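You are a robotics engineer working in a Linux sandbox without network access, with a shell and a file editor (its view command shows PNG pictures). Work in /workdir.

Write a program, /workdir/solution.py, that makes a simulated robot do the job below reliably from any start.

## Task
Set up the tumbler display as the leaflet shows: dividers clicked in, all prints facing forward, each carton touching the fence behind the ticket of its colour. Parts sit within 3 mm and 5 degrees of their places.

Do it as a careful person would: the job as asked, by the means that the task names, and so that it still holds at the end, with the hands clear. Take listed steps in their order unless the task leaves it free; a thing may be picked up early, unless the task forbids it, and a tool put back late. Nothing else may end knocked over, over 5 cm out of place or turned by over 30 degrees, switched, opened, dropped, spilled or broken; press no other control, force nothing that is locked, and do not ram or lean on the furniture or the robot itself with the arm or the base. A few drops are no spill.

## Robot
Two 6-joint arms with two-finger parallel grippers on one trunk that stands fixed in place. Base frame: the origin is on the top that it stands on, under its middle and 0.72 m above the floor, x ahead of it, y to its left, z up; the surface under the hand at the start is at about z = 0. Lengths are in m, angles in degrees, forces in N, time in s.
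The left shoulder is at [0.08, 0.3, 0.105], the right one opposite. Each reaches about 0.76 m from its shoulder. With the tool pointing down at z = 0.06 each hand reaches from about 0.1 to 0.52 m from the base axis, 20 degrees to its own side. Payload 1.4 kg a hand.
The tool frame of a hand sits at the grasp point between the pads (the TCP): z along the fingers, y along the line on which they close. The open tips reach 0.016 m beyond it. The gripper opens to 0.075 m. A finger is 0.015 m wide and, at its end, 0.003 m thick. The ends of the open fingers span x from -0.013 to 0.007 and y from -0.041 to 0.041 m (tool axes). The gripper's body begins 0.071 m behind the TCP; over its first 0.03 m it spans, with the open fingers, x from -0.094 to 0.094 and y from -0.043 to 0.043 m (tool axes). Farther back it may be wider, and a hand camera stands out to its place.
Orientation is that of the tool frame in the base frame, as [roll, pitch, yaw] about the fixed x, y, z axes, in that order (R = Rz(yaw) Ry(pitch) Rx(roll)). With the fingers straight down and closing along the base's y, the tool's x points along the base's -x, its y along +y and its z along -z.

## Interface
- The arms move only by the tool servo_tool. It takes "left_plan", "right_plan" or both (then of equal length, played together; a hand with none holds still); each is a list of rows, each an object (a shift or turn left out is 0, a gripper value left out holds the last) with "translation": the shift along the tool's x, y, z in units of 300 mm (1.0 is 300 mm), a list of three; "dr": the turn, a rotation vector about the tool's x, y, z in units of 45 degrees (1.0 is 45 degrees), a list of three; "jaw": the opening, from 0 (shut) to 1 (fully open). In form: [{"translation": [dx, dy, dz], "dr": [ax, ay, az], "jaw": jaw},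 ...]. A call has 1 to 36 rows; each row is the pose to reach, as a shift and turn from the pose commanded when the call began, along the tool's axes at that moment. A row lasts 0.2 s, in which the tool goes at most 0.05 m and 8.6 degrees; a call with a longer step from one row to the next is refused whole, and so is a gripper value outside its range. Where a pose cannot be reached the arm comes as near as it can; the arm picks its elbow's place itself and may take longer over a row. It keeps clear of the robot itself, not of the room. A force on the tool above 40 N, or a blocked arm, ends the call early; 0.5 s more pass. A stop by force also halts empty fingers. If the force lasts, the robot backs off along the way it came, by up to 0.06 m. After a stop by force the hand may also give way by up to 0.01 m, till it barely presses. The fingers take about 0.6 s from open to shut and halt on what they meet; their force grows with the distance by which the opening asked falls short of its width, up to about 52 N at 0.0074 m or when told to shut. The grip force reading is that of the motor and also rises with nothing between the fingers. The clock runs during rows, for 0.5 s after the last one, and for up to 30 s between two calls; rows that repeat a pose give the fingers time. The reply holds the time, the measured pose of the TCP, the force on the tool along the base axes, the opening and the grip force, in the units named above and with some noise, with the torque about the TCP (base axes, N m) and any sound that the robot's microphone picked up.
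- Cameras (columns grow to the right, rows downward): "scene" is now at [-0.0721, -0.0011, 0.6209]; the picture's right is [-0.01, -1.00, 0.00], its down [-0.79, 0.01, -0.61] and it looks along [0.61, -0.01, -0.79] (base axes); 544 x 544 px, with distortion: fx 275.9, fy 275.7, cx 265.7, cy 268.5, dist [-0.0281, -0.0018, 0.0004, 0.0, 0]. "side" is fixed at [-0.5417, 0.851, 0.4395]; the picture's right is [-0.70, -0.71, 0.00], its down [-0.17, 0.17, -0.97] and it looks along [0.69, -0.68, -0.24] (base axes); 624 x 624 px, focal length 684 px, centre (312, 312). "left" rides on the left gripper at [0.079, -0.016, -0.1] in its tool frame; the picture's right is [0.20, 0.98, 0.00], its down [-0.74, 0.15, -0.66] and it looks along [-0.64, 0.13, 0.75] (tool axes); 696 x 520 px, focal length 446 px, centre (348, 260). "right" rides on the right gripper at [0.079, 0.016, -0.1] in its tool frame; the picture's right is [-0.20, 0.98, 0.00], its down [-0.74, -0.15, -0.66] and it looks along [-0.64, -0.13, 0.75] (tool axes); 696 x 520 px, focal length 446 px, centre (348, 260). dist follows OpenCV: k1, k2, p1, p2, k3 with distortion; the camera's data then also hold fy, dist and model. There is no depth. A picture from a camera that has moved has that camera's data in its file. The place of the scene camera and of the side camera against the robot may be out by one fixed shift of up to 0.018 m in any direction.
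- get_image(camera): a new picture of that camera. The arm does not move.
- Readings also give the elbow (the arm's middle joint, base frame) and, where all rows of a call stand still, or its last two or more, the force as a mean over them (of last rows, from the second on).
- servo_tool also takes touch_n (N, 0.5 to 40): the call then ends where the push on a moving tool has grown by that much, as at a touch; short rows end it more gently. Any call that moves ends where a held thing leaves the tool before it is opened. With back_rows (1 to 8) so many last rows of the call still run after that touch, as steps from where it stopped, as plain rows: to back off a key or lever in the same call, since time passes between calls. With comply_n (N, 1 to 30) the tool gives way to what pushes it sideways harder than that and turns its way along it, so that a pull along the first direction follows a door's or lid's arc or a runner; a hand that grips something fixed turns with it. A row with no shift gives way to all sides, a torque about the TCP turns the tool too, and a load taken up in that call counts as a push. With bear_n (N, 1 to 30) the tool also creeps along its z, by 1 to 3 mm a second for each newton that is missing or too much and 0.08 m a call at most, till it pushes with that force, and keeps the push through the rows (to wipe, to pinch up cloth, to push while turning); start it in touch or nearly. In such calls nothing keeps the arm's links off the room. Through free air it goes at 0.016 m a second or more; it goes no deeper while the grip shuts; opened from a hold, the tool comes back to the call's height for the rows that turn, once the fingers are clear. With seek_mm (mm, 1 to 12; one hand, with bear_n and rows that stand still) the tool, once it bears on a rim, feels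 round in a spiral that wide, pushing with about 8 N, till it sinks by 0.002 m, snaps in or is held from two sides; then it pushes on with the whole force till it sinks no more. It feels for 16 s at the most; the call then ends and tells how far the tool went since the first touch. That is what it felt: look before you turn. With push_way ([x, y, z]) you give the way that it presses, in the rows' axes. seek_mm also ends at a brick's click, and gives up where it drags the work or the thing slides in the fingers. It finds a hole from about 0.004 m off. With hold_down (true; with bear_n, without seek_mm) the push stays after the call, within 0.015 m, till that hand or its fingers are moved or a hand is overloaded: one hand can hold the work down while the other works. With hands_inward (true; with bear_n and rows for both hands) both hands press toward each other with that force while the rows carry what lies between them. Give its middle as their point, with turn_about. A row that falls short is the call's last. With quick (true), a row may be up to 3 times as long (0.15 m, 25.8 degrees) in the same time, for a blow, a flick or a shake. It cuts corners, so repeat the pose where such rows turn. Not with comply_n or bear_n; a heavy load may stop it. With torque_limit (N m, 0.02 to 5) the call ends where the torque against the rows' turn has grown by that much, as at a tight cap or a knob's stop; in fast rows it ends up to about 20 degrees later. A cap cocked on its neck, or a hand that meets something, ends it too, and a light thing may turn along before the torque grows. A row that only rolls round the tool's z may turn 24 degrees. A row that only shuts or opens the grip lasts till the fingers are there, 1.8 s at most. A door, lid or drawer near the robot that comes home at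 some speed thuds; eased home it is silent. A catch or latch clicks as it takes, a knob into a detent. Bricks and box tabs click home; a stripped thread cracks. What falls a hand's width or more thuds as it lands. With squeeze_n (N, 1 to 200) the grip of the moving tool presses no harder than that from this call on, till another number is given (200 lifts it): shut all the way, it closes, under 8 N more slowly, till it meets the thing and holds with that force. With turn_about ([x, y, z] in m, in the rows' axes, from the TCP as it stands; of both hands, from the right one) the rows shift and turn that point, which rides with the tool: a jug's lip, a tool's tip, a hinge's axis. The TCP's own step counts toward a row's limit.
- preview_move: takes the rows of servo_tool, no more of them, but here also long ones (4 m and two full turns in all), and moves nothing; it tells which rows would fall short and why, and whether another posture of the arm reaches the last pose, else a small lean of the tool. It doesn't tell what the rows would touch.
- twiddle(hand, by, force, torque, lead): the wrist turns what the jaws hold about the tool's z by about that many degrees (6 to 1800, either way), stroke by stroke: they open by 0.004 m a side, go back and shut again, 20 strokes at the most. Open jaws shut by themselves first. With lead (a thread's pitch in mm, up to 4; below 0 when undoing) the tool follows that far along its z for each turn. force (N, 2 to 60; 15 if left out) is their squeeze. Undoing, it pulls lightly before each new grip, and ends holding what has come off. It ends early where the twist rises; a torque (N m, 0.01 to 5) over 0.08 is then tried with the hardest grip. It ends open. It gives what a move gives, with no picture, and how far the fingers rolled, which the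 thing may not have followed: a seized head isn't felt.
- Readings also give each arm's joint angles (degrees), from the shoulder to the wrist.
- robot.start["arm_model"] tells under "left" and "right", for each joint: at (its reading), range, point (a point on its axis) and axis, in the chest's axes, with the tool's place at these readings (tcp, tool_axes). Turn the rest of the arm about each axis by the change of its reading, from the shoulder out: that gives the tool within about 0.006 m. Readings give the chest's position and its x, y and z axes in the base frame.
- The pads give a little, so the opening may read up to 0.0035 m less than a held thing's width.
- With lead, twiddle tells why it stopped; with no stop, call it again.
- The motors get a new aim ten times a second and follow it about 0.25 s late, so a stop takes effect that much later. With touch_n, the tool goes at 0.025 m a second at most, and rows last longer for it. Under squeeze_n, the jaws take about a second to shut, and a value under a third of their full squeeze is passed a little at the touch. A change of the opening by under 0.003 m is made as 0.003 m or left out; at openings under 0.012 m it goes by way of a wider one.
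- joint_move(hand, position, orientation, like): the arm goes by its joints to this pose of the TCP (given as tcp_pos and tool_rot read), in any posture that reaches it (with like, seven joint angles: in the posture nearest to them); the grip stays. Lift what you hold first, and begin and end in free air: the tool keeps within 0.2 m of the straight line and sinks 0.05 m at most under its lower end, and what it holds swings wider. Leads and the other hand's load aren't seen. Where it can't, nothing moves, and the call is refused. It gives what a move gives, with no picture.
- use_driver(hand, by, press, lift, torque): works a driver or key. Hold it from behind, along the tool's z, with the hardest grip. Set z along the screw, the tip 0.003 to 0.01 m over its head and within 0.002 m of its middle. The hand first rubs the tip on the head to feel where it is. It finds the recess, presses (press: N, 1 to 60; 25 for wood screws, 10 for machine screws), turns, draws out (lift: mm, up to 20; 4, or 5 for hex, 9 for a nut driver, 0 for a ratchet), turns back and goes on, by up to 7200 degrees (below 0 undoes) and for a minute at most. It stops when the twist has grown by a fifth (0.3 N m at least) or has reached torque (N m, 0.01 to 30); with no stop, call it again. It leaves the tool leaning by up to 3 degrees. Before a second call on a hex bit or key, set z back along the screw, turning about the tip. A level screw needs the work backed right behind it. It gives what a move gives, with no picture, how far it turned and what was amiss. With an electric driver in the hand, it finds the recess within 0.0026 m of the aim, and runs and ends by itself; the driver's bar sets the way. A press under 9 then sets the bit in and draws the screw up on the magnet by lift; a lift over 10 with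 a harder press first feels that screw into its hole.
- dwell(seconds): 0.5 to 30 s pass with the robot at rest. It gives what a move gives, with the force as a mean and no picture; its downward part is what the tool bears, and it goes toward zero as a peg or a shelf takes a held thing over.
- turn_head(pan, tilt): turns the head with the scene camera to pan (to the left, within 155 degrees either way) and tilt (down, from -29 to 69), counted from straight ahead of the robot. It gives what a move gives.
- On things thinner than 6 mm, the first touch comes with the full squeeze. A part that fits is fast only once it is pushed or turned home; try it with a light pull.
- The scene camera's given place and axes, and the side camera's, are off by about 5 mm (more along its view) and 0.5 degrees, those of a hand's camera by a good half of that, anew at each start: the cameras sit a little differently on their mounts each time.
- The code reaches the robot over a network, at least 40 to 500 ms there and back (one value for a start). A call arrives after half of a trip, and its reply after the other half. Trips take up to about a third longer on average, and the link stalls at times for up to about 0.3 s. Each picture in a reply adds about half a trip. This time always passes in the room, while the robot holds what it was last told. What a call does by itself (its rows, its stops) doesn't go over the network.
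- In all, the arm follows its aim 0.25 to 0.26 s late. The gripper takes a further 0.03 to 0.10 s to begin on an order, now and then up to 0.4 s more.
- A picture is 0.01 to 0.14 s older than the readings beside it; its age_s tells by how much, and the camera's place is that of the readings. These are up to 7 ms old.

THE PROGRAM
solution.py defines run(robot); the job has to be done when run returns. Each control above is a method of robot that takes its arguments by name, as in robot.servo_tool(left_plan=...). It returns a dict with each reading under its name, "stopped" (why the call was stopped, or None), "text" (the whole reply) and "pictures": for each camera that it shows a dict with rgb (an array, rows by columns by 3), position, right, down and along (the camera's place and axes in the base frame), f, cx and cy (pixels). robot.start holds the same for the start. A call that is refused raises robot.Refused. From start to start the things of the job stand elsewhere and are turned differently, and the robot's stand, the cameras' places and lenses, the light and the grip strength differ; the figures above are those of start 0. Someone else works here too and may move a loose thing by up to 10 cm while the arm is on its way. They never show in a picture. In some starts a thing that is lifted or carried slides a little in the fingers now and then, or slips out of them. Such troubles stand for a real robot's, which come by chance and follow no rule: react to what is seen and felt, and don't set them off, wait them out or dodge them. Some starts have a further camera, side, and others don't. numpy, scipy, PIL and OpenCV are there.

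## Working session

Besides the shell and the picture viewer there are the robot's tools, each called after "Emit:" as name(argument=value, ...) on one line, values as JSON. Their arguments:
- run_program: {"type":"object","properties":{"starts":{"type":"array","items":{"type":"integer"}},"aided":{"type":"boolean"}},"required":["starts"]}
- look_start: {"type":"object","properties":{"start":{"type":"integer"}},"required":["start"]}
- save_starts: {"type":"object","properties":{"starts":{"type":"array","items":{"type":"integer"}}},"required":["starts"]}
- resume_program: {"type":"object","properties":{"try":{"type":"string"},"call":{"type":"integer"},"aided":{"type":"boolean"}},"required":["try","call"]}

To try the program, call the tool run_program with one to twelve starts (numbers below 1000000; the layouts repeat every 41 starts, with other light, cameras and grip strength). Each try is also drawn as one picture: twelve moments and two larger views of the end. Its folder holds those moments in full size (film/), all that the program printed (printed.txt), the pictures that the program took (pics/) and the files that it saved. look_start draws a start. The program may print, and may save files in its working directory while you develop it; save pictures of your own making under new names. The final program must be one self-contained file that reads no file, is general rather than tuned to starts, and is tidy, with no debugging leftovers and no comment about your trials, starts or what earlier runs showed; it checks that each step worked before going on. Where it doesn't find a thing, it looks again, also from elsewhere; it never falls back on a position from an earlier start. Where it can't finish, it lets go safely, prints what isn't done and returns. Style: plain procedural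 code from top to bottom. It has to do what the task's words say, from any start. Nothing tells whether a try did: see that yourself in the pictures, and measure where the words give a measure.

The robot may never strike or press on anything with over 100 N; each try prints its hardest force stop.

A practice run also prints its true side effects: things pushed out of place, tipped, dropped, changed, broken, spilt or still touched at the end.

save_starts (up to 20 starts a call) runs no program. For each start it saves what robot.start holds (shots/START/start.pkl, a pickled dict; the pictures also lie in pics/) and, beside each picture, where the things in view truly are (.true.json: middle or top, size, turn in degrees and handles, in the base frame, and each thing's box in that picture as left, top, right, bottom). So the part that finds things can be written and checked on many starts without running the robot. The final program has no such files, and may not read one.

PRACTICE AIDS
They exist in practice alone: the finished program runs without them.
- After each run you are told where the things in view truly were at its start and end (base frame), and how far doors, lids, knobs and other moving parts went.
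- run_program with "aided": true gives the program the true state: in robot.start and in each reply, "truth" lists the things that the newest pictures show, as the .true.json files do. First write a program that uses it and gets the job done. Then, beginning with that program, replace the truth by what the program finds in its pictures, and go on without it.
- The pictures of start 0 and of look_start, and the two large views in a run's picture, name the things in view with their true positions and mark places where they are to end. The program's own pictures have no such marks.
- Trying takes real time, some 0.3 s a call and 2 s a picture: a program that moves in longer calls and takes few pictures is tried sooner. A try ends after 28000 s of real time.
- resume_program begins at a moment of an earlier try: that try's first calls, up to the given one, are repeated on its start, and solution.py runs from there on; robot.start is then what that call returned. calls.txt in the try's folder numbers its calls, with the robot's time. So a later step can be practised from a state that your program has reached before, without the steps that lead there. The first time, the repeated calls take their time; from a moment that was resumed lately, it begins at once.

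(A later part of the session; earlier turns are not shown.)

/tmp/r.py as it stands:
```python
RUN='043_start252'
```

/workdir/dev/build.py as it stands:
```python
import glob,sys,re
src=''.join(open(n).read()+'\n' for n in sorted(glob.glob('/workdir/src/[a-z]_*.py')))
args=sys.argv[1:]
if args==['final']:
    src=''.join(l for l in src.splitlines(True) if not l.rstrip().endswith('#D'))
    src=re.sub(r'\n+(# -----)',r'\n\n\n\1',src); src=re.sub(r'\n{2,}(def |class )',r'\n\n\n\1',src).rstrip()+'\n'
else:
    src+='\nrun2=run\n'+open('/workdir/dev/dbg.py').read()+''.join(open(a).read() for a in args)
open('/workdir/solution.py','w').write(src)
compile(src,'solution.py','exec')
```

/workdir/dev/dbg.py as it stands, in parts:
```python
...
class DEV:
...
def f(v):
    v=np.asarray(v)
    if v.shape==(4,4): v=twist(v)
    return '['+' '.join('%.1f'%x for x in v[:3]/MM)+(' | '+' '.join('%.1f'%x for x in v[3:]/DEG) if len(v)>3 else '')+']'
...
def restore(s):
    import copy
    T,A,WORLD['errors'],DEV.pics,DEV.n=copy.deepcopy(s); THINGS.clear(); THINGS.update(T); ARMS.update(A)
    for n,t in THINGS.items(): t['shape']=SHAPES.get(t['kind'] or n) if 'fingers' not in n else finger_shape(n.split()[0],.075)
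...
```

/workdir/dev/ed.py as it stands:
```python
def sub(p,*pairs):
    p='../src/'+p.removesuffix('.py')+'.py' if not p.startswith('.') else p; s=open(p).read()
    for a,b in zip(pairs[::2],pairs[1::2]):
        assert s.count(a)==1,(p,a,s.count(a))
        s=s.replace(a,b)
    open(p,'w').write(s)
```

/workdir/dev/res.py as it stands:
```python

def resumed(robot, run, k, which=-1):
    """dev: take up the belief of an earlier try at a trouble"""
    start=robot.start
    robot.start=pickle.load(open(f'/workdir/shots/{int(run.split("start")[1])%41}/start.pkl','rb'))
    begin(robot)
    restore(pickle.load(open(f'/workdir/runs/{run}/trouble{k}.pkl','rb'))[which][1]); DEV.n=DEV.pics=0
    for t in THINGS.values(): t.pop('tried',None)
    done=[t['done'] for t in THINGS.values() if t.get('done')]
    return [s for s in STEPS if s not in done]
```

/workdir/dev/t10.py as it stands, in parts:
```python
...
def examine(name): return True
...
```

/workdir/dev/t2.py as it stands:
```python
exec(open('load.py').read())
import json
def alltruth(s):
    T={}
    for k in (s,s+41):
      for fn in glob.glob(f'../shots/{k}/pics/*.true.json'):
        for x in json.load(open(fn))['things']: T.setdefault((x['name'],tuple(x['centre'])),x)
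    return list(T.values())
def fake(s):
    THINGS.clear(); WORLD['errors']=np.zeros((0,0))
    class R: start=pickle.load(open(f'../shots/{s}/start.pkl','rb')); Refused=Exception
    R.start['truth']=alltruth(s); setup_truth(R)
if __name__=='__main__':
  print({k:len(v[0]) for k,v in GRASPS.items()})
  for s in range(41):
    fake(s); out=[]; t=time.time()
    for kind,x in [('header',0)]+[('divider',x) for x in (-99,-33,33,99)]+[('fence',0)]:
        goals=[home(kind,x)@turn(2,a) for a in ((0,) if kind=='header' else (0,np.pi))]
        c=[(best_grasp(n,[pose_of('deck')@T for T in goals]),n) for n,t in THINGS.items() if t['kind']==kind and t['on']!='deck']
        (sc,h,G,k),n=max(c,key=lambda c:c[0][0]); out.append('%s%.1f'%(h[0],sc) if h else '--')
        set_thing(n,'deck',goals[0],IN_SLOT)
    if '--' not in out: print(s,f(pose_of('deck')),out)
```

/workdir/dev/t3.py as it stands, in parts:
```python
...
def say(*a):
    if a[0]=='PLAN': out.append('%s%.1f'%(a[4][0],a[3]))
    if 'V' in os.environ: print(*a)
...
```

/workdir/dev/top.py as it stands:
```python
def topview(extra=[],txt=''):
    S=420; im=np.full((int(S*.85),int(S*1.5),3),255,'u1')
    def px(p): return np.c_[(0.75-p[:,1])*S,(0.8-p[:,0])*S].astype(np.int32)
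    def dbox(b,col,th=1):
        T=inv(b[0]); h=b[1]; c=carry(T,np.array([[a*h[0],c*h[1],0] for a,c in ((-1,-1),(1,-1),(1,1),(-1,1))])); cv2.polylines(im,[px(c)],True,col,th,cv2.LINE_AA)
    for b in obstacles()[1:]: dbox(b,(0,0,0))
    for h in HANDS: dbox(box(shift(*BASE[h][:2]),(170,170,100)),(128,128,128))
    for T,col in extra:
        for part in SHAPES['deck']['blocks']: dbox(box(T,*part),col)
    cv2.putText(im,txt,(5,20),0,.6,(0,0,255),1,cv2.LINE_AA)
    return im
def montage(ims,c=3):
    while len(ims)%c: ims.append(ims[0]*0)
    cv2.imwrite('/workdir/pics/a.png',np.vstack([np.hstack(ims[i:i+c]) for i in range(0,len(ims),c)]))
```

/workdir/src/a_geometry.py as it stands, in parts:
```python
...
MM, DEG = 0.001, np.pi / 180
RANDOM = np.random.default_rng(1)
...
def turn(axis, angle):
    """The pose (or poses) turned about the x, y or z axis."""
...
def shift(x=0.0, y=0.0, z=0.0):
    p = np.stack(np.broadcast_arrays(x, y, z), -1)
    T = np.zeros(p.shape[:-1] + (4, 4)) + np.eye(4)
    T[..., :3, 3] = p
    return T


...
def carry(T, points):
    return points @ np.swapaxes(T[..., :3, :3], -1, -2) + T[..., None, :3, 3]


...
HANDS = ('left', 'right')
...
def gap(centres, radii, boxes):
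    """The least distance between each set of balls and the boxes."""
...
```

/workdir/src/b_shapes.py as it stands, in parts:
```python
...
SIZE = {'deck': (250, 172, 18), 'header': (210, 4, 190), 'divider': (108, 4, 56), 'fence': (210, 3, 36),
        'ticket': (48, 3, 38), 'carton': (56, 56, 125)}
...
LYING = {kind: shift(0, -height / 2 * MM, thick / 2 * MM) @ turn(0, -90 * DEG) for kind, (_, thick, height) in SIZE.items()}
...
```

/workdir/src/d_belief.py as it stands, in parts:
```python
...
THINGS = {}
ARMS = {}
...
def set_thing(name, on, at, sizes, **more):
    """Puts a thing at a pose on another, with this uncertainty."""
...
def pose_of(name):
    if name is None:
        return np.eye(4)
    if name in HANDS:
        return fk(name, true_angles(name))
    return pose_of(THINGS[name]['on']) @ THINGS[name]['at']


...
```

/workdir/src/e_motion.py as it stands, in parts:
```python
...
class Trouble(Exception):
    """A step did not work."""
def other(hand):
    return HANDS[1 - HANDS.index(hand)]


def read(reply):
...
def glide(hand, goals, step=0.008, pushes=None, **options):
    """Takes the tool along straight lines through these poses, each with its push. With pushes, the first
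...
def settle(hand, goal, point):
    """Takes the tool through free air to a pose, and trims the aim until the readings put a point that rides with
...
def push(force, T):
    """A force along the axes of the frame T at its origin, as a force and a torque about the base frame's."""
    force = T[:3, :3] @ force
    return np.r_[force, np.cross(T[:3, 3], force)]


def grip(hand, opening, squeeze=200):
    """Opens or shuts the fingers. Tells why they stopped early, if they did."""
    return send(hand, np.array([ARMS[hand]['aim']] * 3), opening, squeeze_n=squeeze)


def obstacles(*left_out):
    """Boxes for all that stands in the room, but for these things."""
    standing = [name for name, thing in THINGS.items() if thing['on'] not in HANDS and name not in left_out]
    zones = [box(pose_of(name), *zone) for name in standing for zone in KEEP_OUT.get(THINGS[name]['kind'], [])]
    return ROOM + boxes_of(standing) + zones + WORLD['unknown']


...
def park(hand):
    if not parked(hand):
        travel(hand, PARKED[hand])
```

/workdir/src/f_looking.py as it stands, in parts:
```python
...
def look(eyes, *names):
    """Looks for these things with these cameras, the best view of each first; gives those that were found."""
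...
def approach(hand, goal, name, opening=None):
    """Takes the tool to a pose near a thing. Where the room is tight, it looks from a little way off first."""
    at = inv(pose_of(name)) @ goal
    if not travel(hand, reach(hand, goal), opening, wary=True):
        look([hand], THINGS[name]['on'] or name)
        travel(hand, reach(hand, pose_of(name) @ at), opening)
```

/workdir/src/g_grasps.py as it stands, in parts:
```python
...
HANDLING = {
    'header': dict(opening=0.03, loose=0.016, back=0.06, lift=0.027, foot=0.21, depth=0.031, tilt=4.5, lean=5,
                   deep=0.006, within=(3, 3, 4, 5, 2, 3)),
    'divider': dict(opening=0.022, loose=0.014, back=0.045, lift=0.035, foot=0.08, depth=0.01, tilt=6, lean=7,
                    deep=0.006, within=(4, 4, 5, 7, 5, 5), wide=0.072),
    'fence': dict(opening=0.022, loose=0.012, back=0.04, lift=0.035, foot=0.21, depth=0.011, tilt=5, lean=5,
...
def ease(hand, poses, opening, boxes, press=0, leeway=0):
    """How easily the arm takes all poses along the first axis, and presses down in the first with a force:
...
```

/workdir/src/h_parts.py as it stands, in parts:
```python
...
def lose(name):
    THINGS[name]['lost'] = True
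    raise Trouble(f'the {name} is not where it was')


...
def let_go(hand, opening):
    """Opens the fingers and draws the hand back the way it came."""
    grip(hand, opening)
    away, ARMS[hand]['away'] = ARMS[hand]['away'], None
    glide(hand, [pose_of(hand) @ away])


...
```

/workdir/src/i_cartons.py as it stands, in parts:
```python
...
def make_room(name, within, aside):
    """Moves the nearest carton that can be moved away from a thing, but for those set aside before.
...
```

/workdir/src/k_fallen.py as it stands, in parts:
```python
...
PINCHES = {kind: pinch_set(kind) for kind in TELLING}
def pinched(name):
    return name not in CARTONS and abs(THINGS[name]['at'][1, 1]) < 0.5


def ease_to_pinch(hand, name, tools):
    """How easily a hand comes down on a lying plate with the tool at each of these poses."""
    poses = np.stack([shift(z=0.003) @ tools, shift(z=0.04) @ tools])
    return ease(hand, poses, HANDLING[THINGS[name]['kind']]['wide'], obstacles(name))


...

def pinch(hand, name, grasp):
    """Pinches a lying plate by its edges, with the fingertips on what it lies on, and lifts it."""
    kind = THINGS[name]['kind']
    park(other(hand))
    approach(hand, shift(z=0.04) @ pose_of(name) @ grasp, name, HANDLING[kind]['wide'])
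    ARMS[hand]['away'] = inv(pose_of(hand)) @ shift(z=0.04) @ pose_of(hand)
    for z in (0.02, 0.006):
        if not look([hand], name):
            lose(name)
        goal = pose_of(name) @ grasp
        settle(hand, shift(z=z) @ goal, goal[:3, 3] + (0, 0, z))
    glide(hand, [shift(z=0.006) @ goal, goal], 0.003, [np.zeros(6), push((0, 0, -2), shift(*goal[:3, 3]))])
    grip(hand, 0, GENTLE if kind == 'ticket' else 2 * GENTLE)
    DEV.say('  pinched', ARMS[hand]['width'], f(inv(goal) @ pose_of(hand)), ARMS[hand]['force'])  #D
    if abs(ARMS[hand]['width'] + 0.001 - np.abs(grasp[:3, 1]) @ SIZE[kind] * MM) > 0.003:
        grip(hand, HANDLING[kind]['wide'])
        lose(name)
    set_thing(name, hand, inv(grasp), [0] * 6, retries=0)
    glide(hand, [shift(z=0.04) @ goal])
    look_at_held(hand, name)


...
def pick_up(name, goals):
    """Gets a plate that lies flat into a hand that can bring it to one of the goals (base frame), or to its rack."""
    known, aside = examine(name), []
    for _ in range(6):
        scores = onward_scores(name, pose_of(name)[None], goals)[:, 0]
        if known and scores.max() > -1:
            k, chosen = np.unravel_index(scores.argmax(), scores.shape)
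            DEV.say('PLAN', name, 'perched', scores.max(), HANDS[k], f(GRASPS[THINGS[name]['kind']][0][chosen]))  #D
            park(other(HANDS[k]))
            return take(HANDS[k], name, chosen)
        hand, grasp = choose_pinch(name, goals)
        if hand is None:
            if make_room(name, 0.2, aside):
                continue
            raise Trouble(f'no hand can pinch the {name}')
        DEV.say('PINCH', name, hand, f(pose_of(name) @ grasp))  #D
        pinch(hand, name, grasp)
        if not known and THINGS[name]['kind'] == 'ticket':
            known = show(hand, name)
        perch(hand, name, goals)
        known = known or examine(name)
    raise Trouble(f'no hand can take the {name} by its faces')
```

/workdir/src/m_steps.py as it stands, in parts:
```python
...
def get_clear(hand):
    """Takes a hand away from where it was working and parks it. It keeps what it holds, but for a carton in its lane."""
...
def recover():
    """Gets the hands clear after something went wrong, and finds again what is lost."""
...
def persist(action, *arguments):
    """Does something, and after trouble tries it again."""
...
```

```bash
cd /workdir/dev; python3 - <<'E'
from ed import sub
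sub('k_fallen', """def pinch(hand, name, grasp):
    \"\"\"Pinches a lying plate by its edges, with the fingertips on what it lies on, and lifts it.\"\"\"
    kind = THINGS[name]['kind']
    park(other(hand))
    approach(hand, shift(z=0.04) @ pose_of(name) @ grasp, name, HANDLING[kind]['wide'])
    ARMS[hand]['away'] = inv(pose_of(hand)) @ shift(z=0.04) @ pose_of(hand)
    for z in (0.02, 0.006):
        if not look([hand], name):
            lose(name)
        goal = pose_of(name) @ grasp
        settle(hand, shift(z=z) @ goal, goal[:3, 3] + (0, 0, z))
    glide(hand, [shift(z=0.006) @ goal, goal], 0.003, [np.zeros(6), push((0, 0, -2), shift(*goal[:3, 3]))])
    grip(""", """def touch_down(hand, name, grasp, opening):
    \"\"\"Sets the tool down at a pose on a lying plate, till the fingertips bear lightly. Gives that pose (base frame).\"\"\"
    park(other(hand))
    approach(hand, shift(z=0.04) @ pose_of(name) @ grasp, name, opening)
    ARMS[hand]['away'] = inv(pose_of(hand)) @ shift(z=0.04) @ pose_of(hand)
    for z in (0.02, 0.006):
        if not look([hand], name):
            lose(name)
        goal = pose_of(name) @ grasp
        settle(hand, shift(z=z) @ goal, goal[:3, 3] + (0, 0, z))
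    glide(hand, [shift(z=0.006) @ goal, goal], 0.003, [np.zeros(6), push((0, 0, -2), shift(*goal[:3, 3]))])
    return goal


def drag_plate(name):
    \"\"\"Drags a lying plate under the shut fingers to where it can be pinched. Tells whether a hand can do that.\"\"\"
    here, kind, boxes = pose_of(name), THINGS[name]['kind'], obstacles(name)
    moves = RANDOM.normal(size=(1500, 2)) * RANDOM.uniform(0.03, 0.12, (1500, 1))
    ways = shift(*(np.linspace(0, 1, 12)[:, None, None] * moves).T, 0.004) @ here
    gaps = gap(carry(ways, THINGS[name]['shape']['points'][::5]), 0, boxes[1:])
    moves = shift(*moves[(gaps > np.minimum(gaps[:, :1] - 0.001, 0.004)).all(1)][:250].T)
    pinches = turn(2, np.pi * (here[2, 1] > 0)) @ PINCHES[kind][0]
    later = np.max([ease_to_pinch(hand, name, moves[:, None] @ here @ pinches).max(1) for hand in HANDS], 0)
    some = np.argsort(norm(moves[:, :2, 3], axis=1) - 0.2 * later)[:60]
    x, spin, tilt = np.reshape(np.meshgrid((-0.35, 0, 0.35), np.arange(0, 360, 45) * DEG, (-0.3, 0.2, 0.7)), (3, -1))
    touches = shift(x * SIZE[kind][0] * MM, 0, 0.004) @ turn(2, spin) @ turn(1, np.pi + tilt) @ shift(z=-0.016)
    touches = turn(2, np.pi * (here[2, 1] > 0)) @ inv(LYING[kind]) @ touches
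    tools = [shift(z=z) @ move @ here @ touches for move in (0 * moves[some, None] + np.eye(4), moves[some, None]) for z in (0.004, 0.04)]
    eases = np.minimum([ease(hand, np.stack(tools), 0, boxes) for hand in HANDS], later[some, None])
    liking = np.where(eases > 0, np.minimum(eases, 0.6) - 2 * norm(moves[some, :2, 3], axis=1)[:, None] - np.abs(x), -np.inf)
    DEV.say('DRAG', name, len(moves), (later > 0).sum(), (eases > 0).sum(), liking.max())  #D
    if eases.max() <= 0:
        return False
    k, move, touch = np.unravel_index(liking.argmax(), liking.shape)
    hand, move = HANDS[k], moves[some[move]]
    DEV.say('  drag', hand, f(move), f(here @ touches[touch]))  #D
    start = touch_down(hand, name, touches[touch], 0)
    tools = [start, start, move @ start, move @ start]
    glide(hand, tools, 0.005, [push((0, 0, -force), shift(*T[:3, 3])) for force, T in zip((2, 3, 3, 0), tools)])
    set_thing(name, None, shift(*(pose_of(hand) - start)[:2, 3]) @ pose_of(name), (12, 12, 2, 1, 1, 15))
    let_go(hand, 0.02)
    if not look([hand, 'scene'], name):
        lose(name)
    return True


def pinch(hand, name, grasp):
    \"\"\"Pinches a lying plate by its edges, with the fingertips on what it lies on, and lifts it.\"\"\"
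    kind = THINGS[name]['kind']
    goal = touch_down(hand, name, grasp, HANDLING[kind]['wide'])
    grip(""",
"""            if make_room(name, 0.2, aside):
                continue
            raise Trouble(f'no hand can pinch the {name}')
""", """            if not drag_plate(name) and not make_room(name, 0.2, aside):
                raise Trouble(f'no hand can pinch the {name}')
            known = examine(name) or known
            continue
""")
E
cat t10.py | head -50; sed -n 90,140p dbg.py; grep -n '^def shift' -A8 ../src/a_geometry.py
```

```text
exec(open("t3.py").read().split("\nif __name__")[0])
import copy
def examine(name): return True
def pinch(hand,name,grasp): set_thing(name,hand,inv(grasp),IN_HAND); ARMS[hand]['away']=np.eye(4)
def perch(hand,name,goals):
    score,_,carton,at=max([best_perch(hand,name,goals,inv(THINGS[name]['at'])[None],[0]) for _ in range(2)],key=lambda p:p[0])
    if score<-1: return pass_on(hand,name)
    set_thing(name,None,pose_of(carton)@at,ON_TABLE); out.append('%s:%s'%(hand[0],carton[0]))
def set_down(hand,name,spot): set_thing(name,None,spot,ON_TABLE); out.append(hand[0]+'p')
R=np.random.default_rng(0)
for s in map(int,sys.argv[1:]):
    start(s); t=time.time(); res=[]
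    for i in range(len(STEPS)):
        kind,x=STEPS[i]
        if i in (2,5,10):
            arrange(STEPS[i:]); keep=copy.deepcopy(THINGS); name=parts_for(kind,x)[0]; out=[]
            for _ in range(200):
                T=shift(*pose_of(name)[:2,3]+R.normal(size=2)*.05)@turn(2,yaw_of(pose_of(name))+R.normal()*.5+R.integers(2)*np.pi)@LYING[kind]
                solid=[n for n in THINGS if n!=name]; pts=SHAPES[kind]['points']
                if min(norm(T[:2,3]-BASE[h][:2]) for h in HANDS)<.13: continue
                if gap(carry(T,pts),0,boxes_of(solid))>.002: break
                T=shift(z=.021)@T; c=(T@inv(LYING[kind]))[:3,3]
                if gap(carry(T,pts),0,boxes_of(solid))>-.0005 and gap(c[None]-(0,0,.012),0,boxes_of(solid))<0: break
            set_thing(name,None,T,ON_TABLE); t0=time.time()
            try: pick_up(name,pose_of('deck')@homes(kind,x))
            except Trouble as e: out.append('TROUBLE '+str(e))
            res.append(g(T[:3,3]/MM,0)+'%s[%s %.0fs]'%(kind[0],' '.join(out),time.time()-t0))
            for n,v in keep.items(): THINGS[n]=v
        if i==10: break
        do_step(STEPS[i:])
    print(s,*res,flush=True)
    except Exception: traceback.print_exc(file=sys.stdout); print('CRASH'); old.write(traceback.format_exc()[-200:])
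    finally: pickle.dump(DEV.log,open('log.pkl','wb')); sys.stdout=old
DEV.pics=0; DEV.ring=[]; DEV.troubles=0
def snapshot():
    import copy
    return copy.deepcopy(({n:{k:v for k,v in t.items() if k!='shape'} for n,t in THINGS.items()},{h:dict(a,heard='') for h,a in ARMS.items()},WORLD['errors'],DEV.pics,DEV.n))
def restore(s):
    import copy
    T,A,WORLD['errors'],DEV.pics,DEV.n=copy.deepcopy(s); THINGS.clear(); THINGS.update(T); ARMS.update(A)
    for n,t in THINGS.items(): t['shape']=SHAPES.get(t['kind'] or n) if 'fingers' not in n else finger_shape(n.split()[0],.075)
_take_view=take_view
def take_view(eye):
    DEV.ring=DEV.ring[-11:]+[(eye,snapshot())]
    return _take_view(eye)
def _trouble(self,*a):
    Exception.__init__(self,*a)
    if 'OFFLINE' in globals(): return
    import traceback
    DEV.troubles+=1; print('RAISE',DEV.troubles,*a,'@',' '.join(x.name for x in traceback.extract_stack()[-7:-1]),'call',len(DEV.log)+DEV.pics)
    if DEV.troubles<12: pickle.dump(DEV.ring+[('now',snapshot())],open(f'trouble{DEV.troubles}.pkl','wb'))
Trouble.__init__=_trouble

def doubt_between(name, on, T):
    A = outward(inv(T)) @ (errors_of(name) - errors_of(on))
    return A @ WORLD['errors'] @ A.T
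30:def shift(x=0.0, y=0.0, z=0.0):
31-    p = np.stack(np.broadcast_arrays(x, y, z), -1)
32-    T = np.zeros(p.shape[:-1] + (4, 4)) + np.eye(4)
33-    T[..., :3, 3] = p
34-    return T
35-
36-
37-def place(x, y, yaw, z=0.0):
38-    return shift(x, y, z) @ turn(2, yaw)
```

```bash
cd /workdir/dev; python3 - <<'E'
from ed import sub
sub('k_fallen', "touches = shift(x * SIZE[kind][0] * MM, 0, 0.004) @", "touches = shift(x * SIZE[kind][0] * MM, 0, 0.003 + 0.005 * np.abs(tilt)) @")
E
cat load.py | head -20; cat > t11.py <<'E'
exec(open("t3.py").read().split("\nif __name__")[0])
def touch_down(*a): raise KeyError
for run,k,name in (('045_start285',3,'fence'),('045_start286',2,'divider 3')):
    start(int(run[-3:])%41)
    restore(pickle.load(open(f'/workdir/runs/{run}/trouble{k}.pkl','rb'))[-1][1])
    DEV.say=print
    t=time.time()
    try: print(drag_plate(name))
    except KeyError: pass
    print(time.time()-t)
E
python3 t11.py; grep -c turn_head ../runs/045_start28[56]/calls.txt; sed -n '448,453p' ../runs/045_start285/calls.txt
```

```text
OFFLINE=1
import glob,pickle,time,sys
exec(''.join(open(n).read() for n in sorted(glob.glob('/workdir/src/[a-y]_*.py')))+open('/workdir/dev/dbg.py').read())
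np.set_printoptions(precision=2,suppress=True,linewidth=190)
from plot import *
import os; os.makedirs('/workdir/pics/v',exist_ok=True); DEV.out='/workdir/pics/v'
DRAG fence 250 132 34 -0.25898778346255547
  drag right [-21.6 -8.7 0.0 | 0.0 0.0 0.0] [555.9 -91.9 17.9 | -111.3 -98.0 -40.6]
0.2478947639465332
DRAG divider 3 29 1 17 -0.0014049419803734142
  drag right [-1.1 -24.1 0.0 | 0.0 0.0 0.0] [329.4 6.5 21.8 | 7.7 162.6 -1.2]
0.2288966178894043
../runs/045_start285/calls.txt:2
../runs/045_start286/calls.txt:0
448 732.4 s servo_tool
449 733.9 s servo_tool
450 735.2 s servo_tool
451 736.7 s servo_tool
452 738.2 s servo_tool
453 740.1 s servo_tool
```

```bash
cd /workdir/dev; python3 - <<'E'
from ed import sub
sub('k_fallen', "RANDOM.normal(size=(1500, 2)) * RANDOM.uniform(0.03, 0.12, (1500, 1))", "RANDOM.normal(size=(5000, 2)) * RANDOM.uniform(0.03, 0.12, (5000, 1))")
E
cat > exp7.py <<'E'
def run2(robot):
    steps=resumed(robot,RUN,K)
    print(steps)
    recover()
    persist(do_step, steps)
    for hand in HANDS: get_clear(hand)
E
echo "RUN='045_start286';K=1" > /tmp/r.py; python3 build.py res.py /tmp/r.py exp7.py; sed -n '212,217p' ../runs/045_start286/calls.txt
```

```text
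212 299.1 s servo_tool
213 300.5 s servo_tool
214 301.6 s servo_tool
215 303.0 s servo_tool
216 304.4 s servo_tool
217 306.2 s servo_tool
```

Emit:
resume_program(try="045_start286", call=215, aided=true)

```text
start 286: the program ran to its end; ended at 792 s after 326 calls; force stops 0; side effects: none; picture: runs/046_start286/film.png
truly, at the start (base frame, m): display deck middle [0.262, -0.209, 0.019], turned 104.0 degrees; front fence middle [0.388, 0.1, 0.023], turned -90.0 degrees; header board middle [0.434, 0.1, 0.1], turned -90.0 degrees; little tumbler carton middle [0.384, -0.489, 0.063], turned 55.0 degrees; yellow price ticket middle [0.22, -0.48, 0.024], turned -90.0 degrees; little tumbler carton middle [0.29, -0.504, 0.063], turned -1.0 degrees; pink price ticket middle [0.22, -0.542, 0.024], turned -90.0 degrees; little tumbler carton middle [0.438, -0.357, 0.063], turned 89.0 degrees; blue price ticket middle [0.22, -0.418, 0.024], turned -90.0 degrees; lane divider middle [0.26, 0.13, 0.034], turned -90.0 degrees; lane divider middle [0.26, 0.09, 0.034], turned -90.0 degrees; lane divider middle [0.26, 0.05, 0.034], turned -90.0 degrees; lane divider middle [0.26, 0.01, 0.034], turned -90.0 degrees; leaflet middle [0.638, -0.305, 0.133], turned -86.0 degrees; tumbler shipping case middle [0.65, 0.31, 0.068], turned -87.0 degrees
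truly, at the end (base frame, m): display deck middle [0.362, -0.189, 0.019], turned -28.0 degrees; front fence middle [0.389, 0.1, 0.023], turned -90.0 degrees; header board middle [0.397, -0.123, 0.102], turned -28.0 degrees; little tumbler carton middle [0.384, -0.489, 0.063], turned 55.0 degrees; yellow price ticket middle [0.22, -0.48, 0.024], turned -90.0 degrees; little tumbler carton middle [0.29, -0.504, 0.063], turned -1.0 degrees; pink price ticket middle [0.22, -0.542, 0.024], turned -90.0 degrees; little tumbler carton middle [0.438, -0.357, 0.063], turned 89.0 degrees; blue price ticket middle [0.22, -0.418, 0.024], turned -90.0 degrees; lane divider middle [0.26, 0.13, 0.034], turned -90.0 degrees; lane divider middle [0.278, -0.136, 0.036], turned -27.0 degrees; lane divider middle [0.337, -0.167, 0.036], turned -28.0 degrees; lane divider middle [0.259, 0.01, 0.034], turned -90.0 degrees
```

```bash
cd /workdir; grep -n '^RAISE\|^DRAG\|  drag\|^PINCH\|pinched\|  perch\|pass on\|  top \|find \(fence\|divider [0-9]\|ticket [0-9]\)\|^PLAN\|^DONE\|^TURN' runs/046*/out.txt | cut -c1-150 | head -50; cd dev; echo "RUN='045_start285';K=2" > /tmp/r.py; python3 build.py res.py /tmp/r.py exp7.py
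```

```text
17:  find divider 3 True [0.62 0.53 0.51] [307.4 8.4 2.0 | -66.6 73.3 -73.3]
18:  find divider 3 True [0.56 0.55 0.45] [296.5 10.2 23.0 | -65.6 74.7 -74.7]
29:  top divider 3 0.4579083 [334.7 5.6 0.9 | -0.6 -0.1 -95.6]
34:  top divider 3 1.2057438 [334.7 5.6 1.0 | -0.3 -0.1 -95.7]
35:DRAG divider 3 57 2 33 -0.04015265551014431
36:  drag right [2.6 -26.2 0.0 | 0.0 0.0 0.0] [330.0 6.1 20.8 | 8.0 162.6 -1.2]
55:  top divider 3 1.1351663 [338.3 -12.5 1.0 | -0.2 0.1 -94.8]
60:  top divider 3 1.8770741 [338.2 -12.4 1.0 | -0.1 0.0 -94.7]
61:DRAG divider 3 103 2 40 -0.00831616418286041
62:  drag left [-4.4 -5.9 0.0 | 0.0 0.0 0.0] [335.2 -8.8 20.8 | 69.0 148.9 -10.4]
82:  top divider 3 0.9553911 [338.0 -13.4 1.4 | -0.2 -0.1 -94.8]
87:  top divider 3 1.8924158 [338.0 -13.5 1.4 | -0.1 -0.1 -94.6]
88:DRAG divider 3 98 5 50 0.03499265494413384
89:  drag left [4.4 220.2 0.0 | 0.0 0.0 0.0] [334.9 -9.9 21.2 | 68.9 148.9 -10.4]
108:  top divider 3 0.5706546 [345.5 194.1 1.6 | 0.1 0.3 -91.2]
113:  top divider 3 1.1008674 [345.5 194.1 1.6 | 0.1 0.4 -91.0]
114:DRAG divider 3 250 226 2108 0.5762267472775955
115:  drag left [-10.6 5.5 0.0 | 0.0 0.0 0.0] [345.5 198.8 21.4 | 119.1 117.0 -18.0]
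130:  top divider 3 0.41757336 [334.7 195.6 1.5 | 0.0 0.1 -90.4]
135:  top divider 3 0.7997279 [334.7 195.7 1.5 | 0.0 0.2 -90.3]
136:PINCH divider 3 left [334.8 214.7 18.1 | 122.4 121.7 -10.7]
149:  pinched 0.0552 [0.3 -3.1 -1.3 | 0.6 0.0 -0.3] [0.  0.  6.5]
152:  pass on 63 40
159:  perch right 162 12 [0.09 0.37] blue carton [21.0 8.5 125.0 | -0.0 0.0 18.5]
160:PINCH divider 3 right [262.8 226.3 16.4 | -107.7 112.6 28.8]
173:  pinched 0.055 [1.0 -0.4 -1.9 | 0.1 0.3 -0.1] [-1.5 -2.5  1.7]
176:  perch right 162 10 [0.57 0.44] blue carton [21.0 12.1 125.0 | -0.0 0.0 10.0]
177:  perch right 162 12 [0.51 0.44] blue carton [20.5 -13.5 125.0 | 0.0 -0.0 6.8]
204:RAISE 1 no hand can take the divider 3 by its faces @ <module> run run2 persist do_step pick_up call 195
221:  top divider 3 0.46670294 [410.5 -340.4 125.6 | -0.0 -0.0 97.2]
226:  top divider 3 1.5348406 [410.4 -340.3 125.7 | 0.1 -0.1 97.1]
227:PLAN divider 3 perched 0.42451052117402516 left [24.0 0.0 35.7 | -0.0 -157.5 -0.0]
292:PLAN divider 3 -33 0.9081632653061225 right [0.0 0.0 35.0 | -173.9 0.0 46.6]
339:DONE divider 3 [0.0 0.3 0.2 | 0.7 0.2 0.1]
```

Emit:
resume_program(try="045_start285", call=451, aided=true)

```text
start 285: the program ran to its end; ended at 952 s after 119 calls; force stops 1, the hardest at 48 N; side effects: none; picture: runs/047_start285/film.png
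truly, at the start (base frame, m): display deck middle [0.392, -0.219, 0.019], turned -73.0 degrees; front fence middle [0.438, 0.1, 0.023], turned -90.0 degrees; header board middle [0.484, 0.1, 0.1], turned -90.0 degrees; little tumbler carton middle [0.506, -0.483, 0.063], turned 53.0 degrees; yellow price ticket middle [0.27, -0.48, 0.024], turned -90.0 degrees; little tumbler carton middle [0.333, -0.626, 0.063], turned -43.0 degrees; pink price ticket middle [0.27, -0.542, 0.024], turned -90.0 degrees; little tumbler carton middle [0.354, -0.483, 0.063], turned -122.0 degrees; blue price ticket middle [0.27, -0.418, 0.024], turned -90.0 degrees; lane divider middle [0.31, 0.13, 0.034], turned -90.0 degrees; lane divider middle [0.31, 0.09, 0.034], turned -90.0 degrees; lane divider middle [0.31, 0.05, 0.034], turned -90.0 degrees; lane divider middle [0.31, 0.01, 0.034], turned -90.0 degrees; tumbler shipping case middle [0.7, 0.31, 0.068], turned -87.0 degrees
truly, at the end (base frame, m): display deck middle [0.227, -0.133, 0.019], turned -33.0 degrees; front fence middle [0.57, -0.006, 0.002], turned -97.0 degrees; header board middle [0.268, -0.071, 0.102], turned -33.0 degrees; little tumbler carton middle [0.506, -0.483, 0.063], turned 53.0 degrees; yellow price ticket middle [0.27, -0.48, 0.024], turned -90.0 degrees; little tumbler carton middle [0.333, -0.626, 0.063], turned -43.0 degrees; pink price ticket middle [0.27, -0.542, 0.024], turned -90.0 degrees; little tumbler carton middle [0.354, -0.483, 0.063], turned -122.0 degrees; blue price ticket middle [0.27, -0.418, 0.024], turned -90.0 degrees; lane divider middle [0.259, -0.144, 0.036], turned -33.0 degrees; lane divider middle [0.204, -0.109, 0.036], turned 147.0 degrees; lane divider middle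 [0.148, -0.073, 0.036], turned -33.0 degrees; lane divider middle [0.315, -0.18, 0.036], turned -33.0 degrees
 2785, in run2
    persist(do_step, steps)
    ~~~~~~~^^^^^^^^^^^^^^^^
  File "solution.py", line 2619, in persist
    raise Trouble(last)
<run_path>.Trouble: no hand can bring the fence to its place
```

```bash
cd /workdir; grep -n '^RAISE\|^DRAG\|  drag\|^PINCH\|pinched\|  perch\|pass on\|  top \|find \(fence\|divider [0-9]\|ticket [0-9]\)\|^PLAN\|^DONE\|^TURN\|stopped' runs/047*/out.txt | cut -c1-150 | head -50; sed -n 1,60p runs/047*/out.txt | cut -c1-150 | grep -v 'scene \(deck\|leaflet\|.* carton\) ok'
```

```text
23:PLAN fence 0 0.3933524612815654 left [-49.5 0.0 30.3 | 0.0 142.5 0.0]
29:RAISE 1 the fence is not where it was @ persist do_step fetch take close_on lose call 16
48:DRAG left header [-37.5 0.0 160.0 | 0.0 142.5 0.0] 6 of 6 [347.6 -130.4 0.0 | -0.0 -0.0 -1.3] [227.6 -130.4 0.0 | 0.0 0.0 -31.3]
59:  drag 1 [35.0 27.1 0.0 | -0.0 -0.0 9.9] lag [17.2 -12.6 -12.7 | 4.9 0.2 6.5] grip [0.8 1.0 -3.9 | 2.0 -1.4 1.8] 0.0035 [ 3.5 -0.8  6.9]
62:  drag 1 [34.6 26.2 0.0 | -0.0 -0.0 9.3] lag [35.3 -22.0 -26.1 | 9.8 0.4 12.9] grip [3.6 0.1 -8.5 | 3.3 -4.1 3.9] 0.0044 [8.3 1.7 5.3]
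65:  drag 1 [28.2 12.9 0.0 | -0.0 -0.0 3.5] lag [55.0 -28.7 -40.9 | 14.2 0.6 18.7] grip [5.5 -2.1 -9.7 | 2.8 -6.6 4.0] 0.0042 [14.1  1.2  1.1]
68:  drag 2 [7.2 -4.0 0.0 | -0.0 -0.0 2.4] lag [72.1 -20.3 -54.1 | 16.4 0.7 21.6] grip [5.0 -0.3 -8.9 | 2.6 -7.4 3.3] 0.0037 [13.8 -7.8  1.7]
71:  drag 4 [13.2 -19.1 0.0 | -0.0 -0.0 2.2] lag [66.5 3.3 -50.6 | 14.5 0.6 19.0] grip [4.6 3.5 -10.0 | 3.7 -7.8 2.1] 0.004 [ 12.4 -10.9   0.2]
74:  drag 5 [-1.8 -6.3 0.0 | -0.0 -0.0 -1.4] lag [63.4 11.3 -48.5 | 9.4 0.4 12.4] grip [4.4 3.6 -9.7 | 3.9 -7.5 1.8] 0.004 [ 13.5 -13.5   1.7]
78:PLAN fence 0 0.2608419629298528 left [-82.5 0.0 34.0 | 0.0 180.0 0.0]
82:RAISE 2 the fence is not where it was @ persist do_step fetch take close_on lose call 57
100:PLAN fence 0 0.9366765823958765 right [66.0 -0.0 33.2 | -179.6 0.0 11.8]
107:RAISE 3 a pose is out of reach @ persist do_step fetch take close_on glide call 69
109:RAISE 4 a pose is out of reach @ run2 persist recover get_clear let_go glide call 70
122:PLAN fence 0 0.8807109482035099 right [16.5 -0.0 32.4 | -178.5 0.0 23.5]
128:RAISE 5 a pose is out of reach @ persist do_step fetch take close_on glide call 78
130:RAISE 6 a pose is out of reach @ run2 persist recover get_clear let_go glide call 79
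143:PLAN fence 0 0.8411989795918368 left [0.0 0.0 31.7 | 0.0 157.5 0.0]
152:RAISE 7 the fence is not where it was @ persist do_step fetch take close_on lose call 92
170:PLAN fence 0 0.6690891686926338 left [-66.0 0.0 33.2 | 0.0 172.5 0.0]
177:RAISE 8 the fence is not where it was @ persist do_step fetch take close_on lose call 108
180:  stopped: stopped in row 11 (left hand): the force on the tool passed its limit at 48 N (the readings are from after the stop); the commanded pos
181:RAISE 9 stopped in row 11 (left hand): the force on the tool passed its limit at 48 N (the readings are from after the stop); the commanded pose i
197:PLAN fence 0 -inf left [-82.5 0.0 28.8 | 0.0 120.0 0.0]
198:RAISE 10 no hand can bring the fence to its place @ <module> run run2 persist do_step fetch call 116
212:PLAN fence 0 -inf left [-82.5 0.0 28.8 | 0.0 120.0 0.0]
213:RAISE 11 no hand can bring the fence to its place @ <module> run run2 persist do_step fetch call 119
215:RAISE 12 no hand can bring the fence to its place @ _run_module_as_main _run_code <module> run run2 persist call 119
[('fence', 0), ('carton', -66), ('carton', 0), ('carton', 66), ('ticket', -66), ('ticket', 0), ('ticket', 66)]
    travel left 0 gap [126 127 126 117 52] [51.9] [25 -30 72 48 0 0] [0]
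    watch right ('fence', 'header rack') 200 [7.30 9.08 9.27]
    travel right 0 gap [49 125 127 39 52] [34.3] [49 38 47 79 -6 88] [0]
    v1 right header rack ok 0.70/385 z=1.3 [-0.5 -3.7 -3.4 | 0.6 -0.3 0.2]
    v1 right fence ok 0.86/114 z=6.0 [-0.0 -0.8 -0.7 | 14.3 -0.2 -0.1]
    travel right 0 gap [51 42 127 125 52] [36.1] [-25 -30 72 48 0 0] [0]
    watch left ('fence', 'header rack') 200 [6.66 8.28 8.71]
    travel left 0 gap [47 124 127 110 86] [47.3] [-31 22 67 79 3 13] [0]
    v2 left  header rack ok 0.64/364 z=1.4 [0.6 -3.7 -8.3 | -1.0 -0.5 0.3]
    v2 left  fence ok 0.69/114 z=0.3 [0.0 0.1 0.1 | 0.2 -0.0 0.0]
    v3 scene leaflet stand ok 0.90/484 z=0.3 [0.0 -0.0 0.0 | 0.0 -0.0 -0.0]
    v4 scene leaflet stand ok 0.90/484 z=0.3 [0.0 -0.0 0.0 | 0.0 -0.0 -0.0]
  deck ease [0.35 0.35 0.35 0.35 0.35 0.35 0.35] 0.8399449948341856
PLAN fence 0 0.3933524612815654 left [-49.5 0.0 30.3 | 0.0 142.5 0.0]
    travel left 1 gap [83 94 113 91 14] [14.4] [-9 24 90 59 37 79] [0]
    v5 left  header rack ok 0.67/294 z=4.0 [-2.6 7.9 -10.5 | 1.4 0.7 -0.1]
    travel left 3 gap [40 50 52 41 14] [14.4] [-9 24 90 59 37 79] [0]
    v6 left  header rack ok 0.58/264 z=1.4 [-3.2 0.3 0.6 | 0.3 0.0 0.0]
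    v6 left  fence MISS 0.56/72 z=1.1 [-0.0 0.1 0.2 | 0.7 -0.1 0.4]
RAISE 1 the fence is not where it was @ persist do_step fetch take close_on lose call 16
Trouble: the fence is not where it was
    travel left 0 gap [15 119 127 124 52] [15.1] [25 -30 72 48 0 0] [0]
    v7 scene leaflet stand ok 0.90/484 z=0.2 [0.0 -0.0 0.0 | 0.0 -0.0 -0.0]
    watch left ('fence', 'header rack') 200 [7.22 8.11 8.12]
    travel left 0 gap [50 123 126 127 62] [49.8] [6 12 125 20 62 -70] [0]
    v8 left  header rack ok 0.63/404 z=2.3 [4.6 5.8 11.7 | 1.1 0.4 -0.5]
    v8 left  fence ok 0.83/117 z=2.2 [-2.1 -0.2 -3.2 | 11.4 0.6 0.2]
    v9 scene leaflet stand ok 0.90/484 z=0.2 [0.0 -0.0 0.0 | 0.0 -0.0 -0.0]
  deck ease [0.02 0.02 0.02 0.02 0.02 0.02 0.02] 0.2021015204933497
   candidate [227.6 -130.4 0.0 | 0.0 0.0 -31.3] [0.53 0.53 -0.06 1.00]
DRAG left header [-37.5 0.0 160.0 | 0.0 142.5 0.0] 6 of 6 [347.6 -130.4 0.0 | -0.0 -0.0 -1.3] [227.6 -130.4 0.0 | 0.0 0.0 -31.3]
    travel left 1 gap [49 120 125 90 10] [10.3] [-66 23 59 80 -33 -60] [0]
    v10 left  deck MISS 0.51/28 z=0.6 [-0.5 4.3 -0.6 | 0.4 0.1 -0.1]
    travel left 2 gap [27 58 85 91 10] [10.3] [-66 23 59 80 -33 -60] [0]
    v11 left  deck ok 0.75/84 z=1.5 [-3.1 7.5 2.6 | 0.4 0.0 -0.1]
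    v11 left  header ok 0.91/161 z=1.0 [-0.3 -0.4 1.0 | -0.1 0.1 -0.0]
    v12 left  deck MISS 0.62/74 z=1.3 [2.1 1.2 0.1 | -0.0 -0.1 0.3]
    v12 left  header ok 0.90/117 z=1.4 [1.4 0.9 0.7 | -0.0 -0.0 0.3]
  gripped 0.0033 [-0.2 -0.5 0.9 | -0.1 0.1 -0.2]
    v13 left  deck ok 0.70/74 z=1.0 [0.2 1.3 -2.5 | 0.3 0.2 1.8]
  drag 1 [35.0 27.1 0.0 | -0.0 -0.0 9.9] lag [17.2 -12.6 -12.7 | 4.9 0.2 6.5] grip [0.8 1.0 -3.9 | 2.0 -1.4 1.8] 0.0035 [ 3.5 -0.8  6.9]
```

```bash
cd /workdir; sed -n 204,300p runs/046*/out.txt | grep -v '^    \|TRUE' | cut -c1-170; sed -n 136,204p runs/046*/out.txt | grep -n 'MISS' | head
```

```text
RAISE 1 no hand can take the divider 3 by its faces @ <module> run run2 persist do_step pick_up call 195
Trouble: no hand can take the divider 3 by its faces
  top divider 3 0.46670294 [410.5 -340.4 125.6 | -0.0 -0.0 97.2]
  top divider 3 1.5348406 [410.4 -340.3 125.7 | 0.1 -0.1 97.1]
PLAN divider 3 perched 0.42451052117402516 left [24.0 0.0 35.7 | -0.0 -157.5 -0.0]
  gripped 0.0029 [0.2 -1.4 2.0 | -0.0 -0.0 -0.1]
PUT BACK divider 3
  ways [4.9 8.0 12.4 13.5] 1 -1 [2.4 3.5]
  offset [-5.9 1.2 40.9 | 7.0 3.6 1.2] sd [0.3 0.1 0.3 | 0.3 0.4 0.2] [array([-0.1,  0. , -0.3])]
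  offset [-4.3 3.1 18.0 | 6.8 5.4 0.6] sd [0.3 0.1 0.3 | 0.2 0.4 0.2] [array([ 1. , -0.2, -0.1])]
  feel [0 0 -1] from [-5.3 4.1 16.8] to [-3.9 1.7 2.4] free 11
  offset [-2.4 -0.4 23.9 | 7.0 6.1 0.4] sd [0.3 0.1 0.2 | 0.2 0.4 0.2] [array([ 0.1,  0.1, -0.7])]
  offset [-3.4 3.5 19.8 | 7.3 6.0 0.4] sd [0.3 0.1 0.2 | 0.2 0.4 0.2] [array([-0.5,  0.9,  0.1])]
  feel [0 0 -1] from [-4.7 3.7 14.8] to [-6.1 6.3 10.0] held 6
  feel [0 -1 0] from [-5.3 6.6 9.8] to [-0.4 1.0 3.6] held 5
  feel [1 0 0] from [-0.4 1.0 3.6] to [1.1 2.2 4.4] held 6
  felt [-0.0 1.6 -5.4] top [-6.1 6.3 0.5] True
  level [-0.2 -1.1 -0.4 | -0.5 -0.1 -0.2]
  press 4 [0.9 -0.9 -1.2 | -0.5 -0.5 -0.2] [-0.4  0.5  3.1] []
  seat divider 3 [-0.6 -0.4 -1.6 | 1.3 -0.3 0.2]
  deck ease [1.00 1.00 0.76 0.47 0.47 0.47 0.47 0.47 0.47 0.47] 0.9834519175978377
PLAN divider 3 -33 0.9081632653061225 right [0.0 0.0 35.0 | -173.9 0.0 46.6]
  gripped 0.0032 [-0.8 0.4 -0.6 | -0.0 -0.2 -0.1]
```

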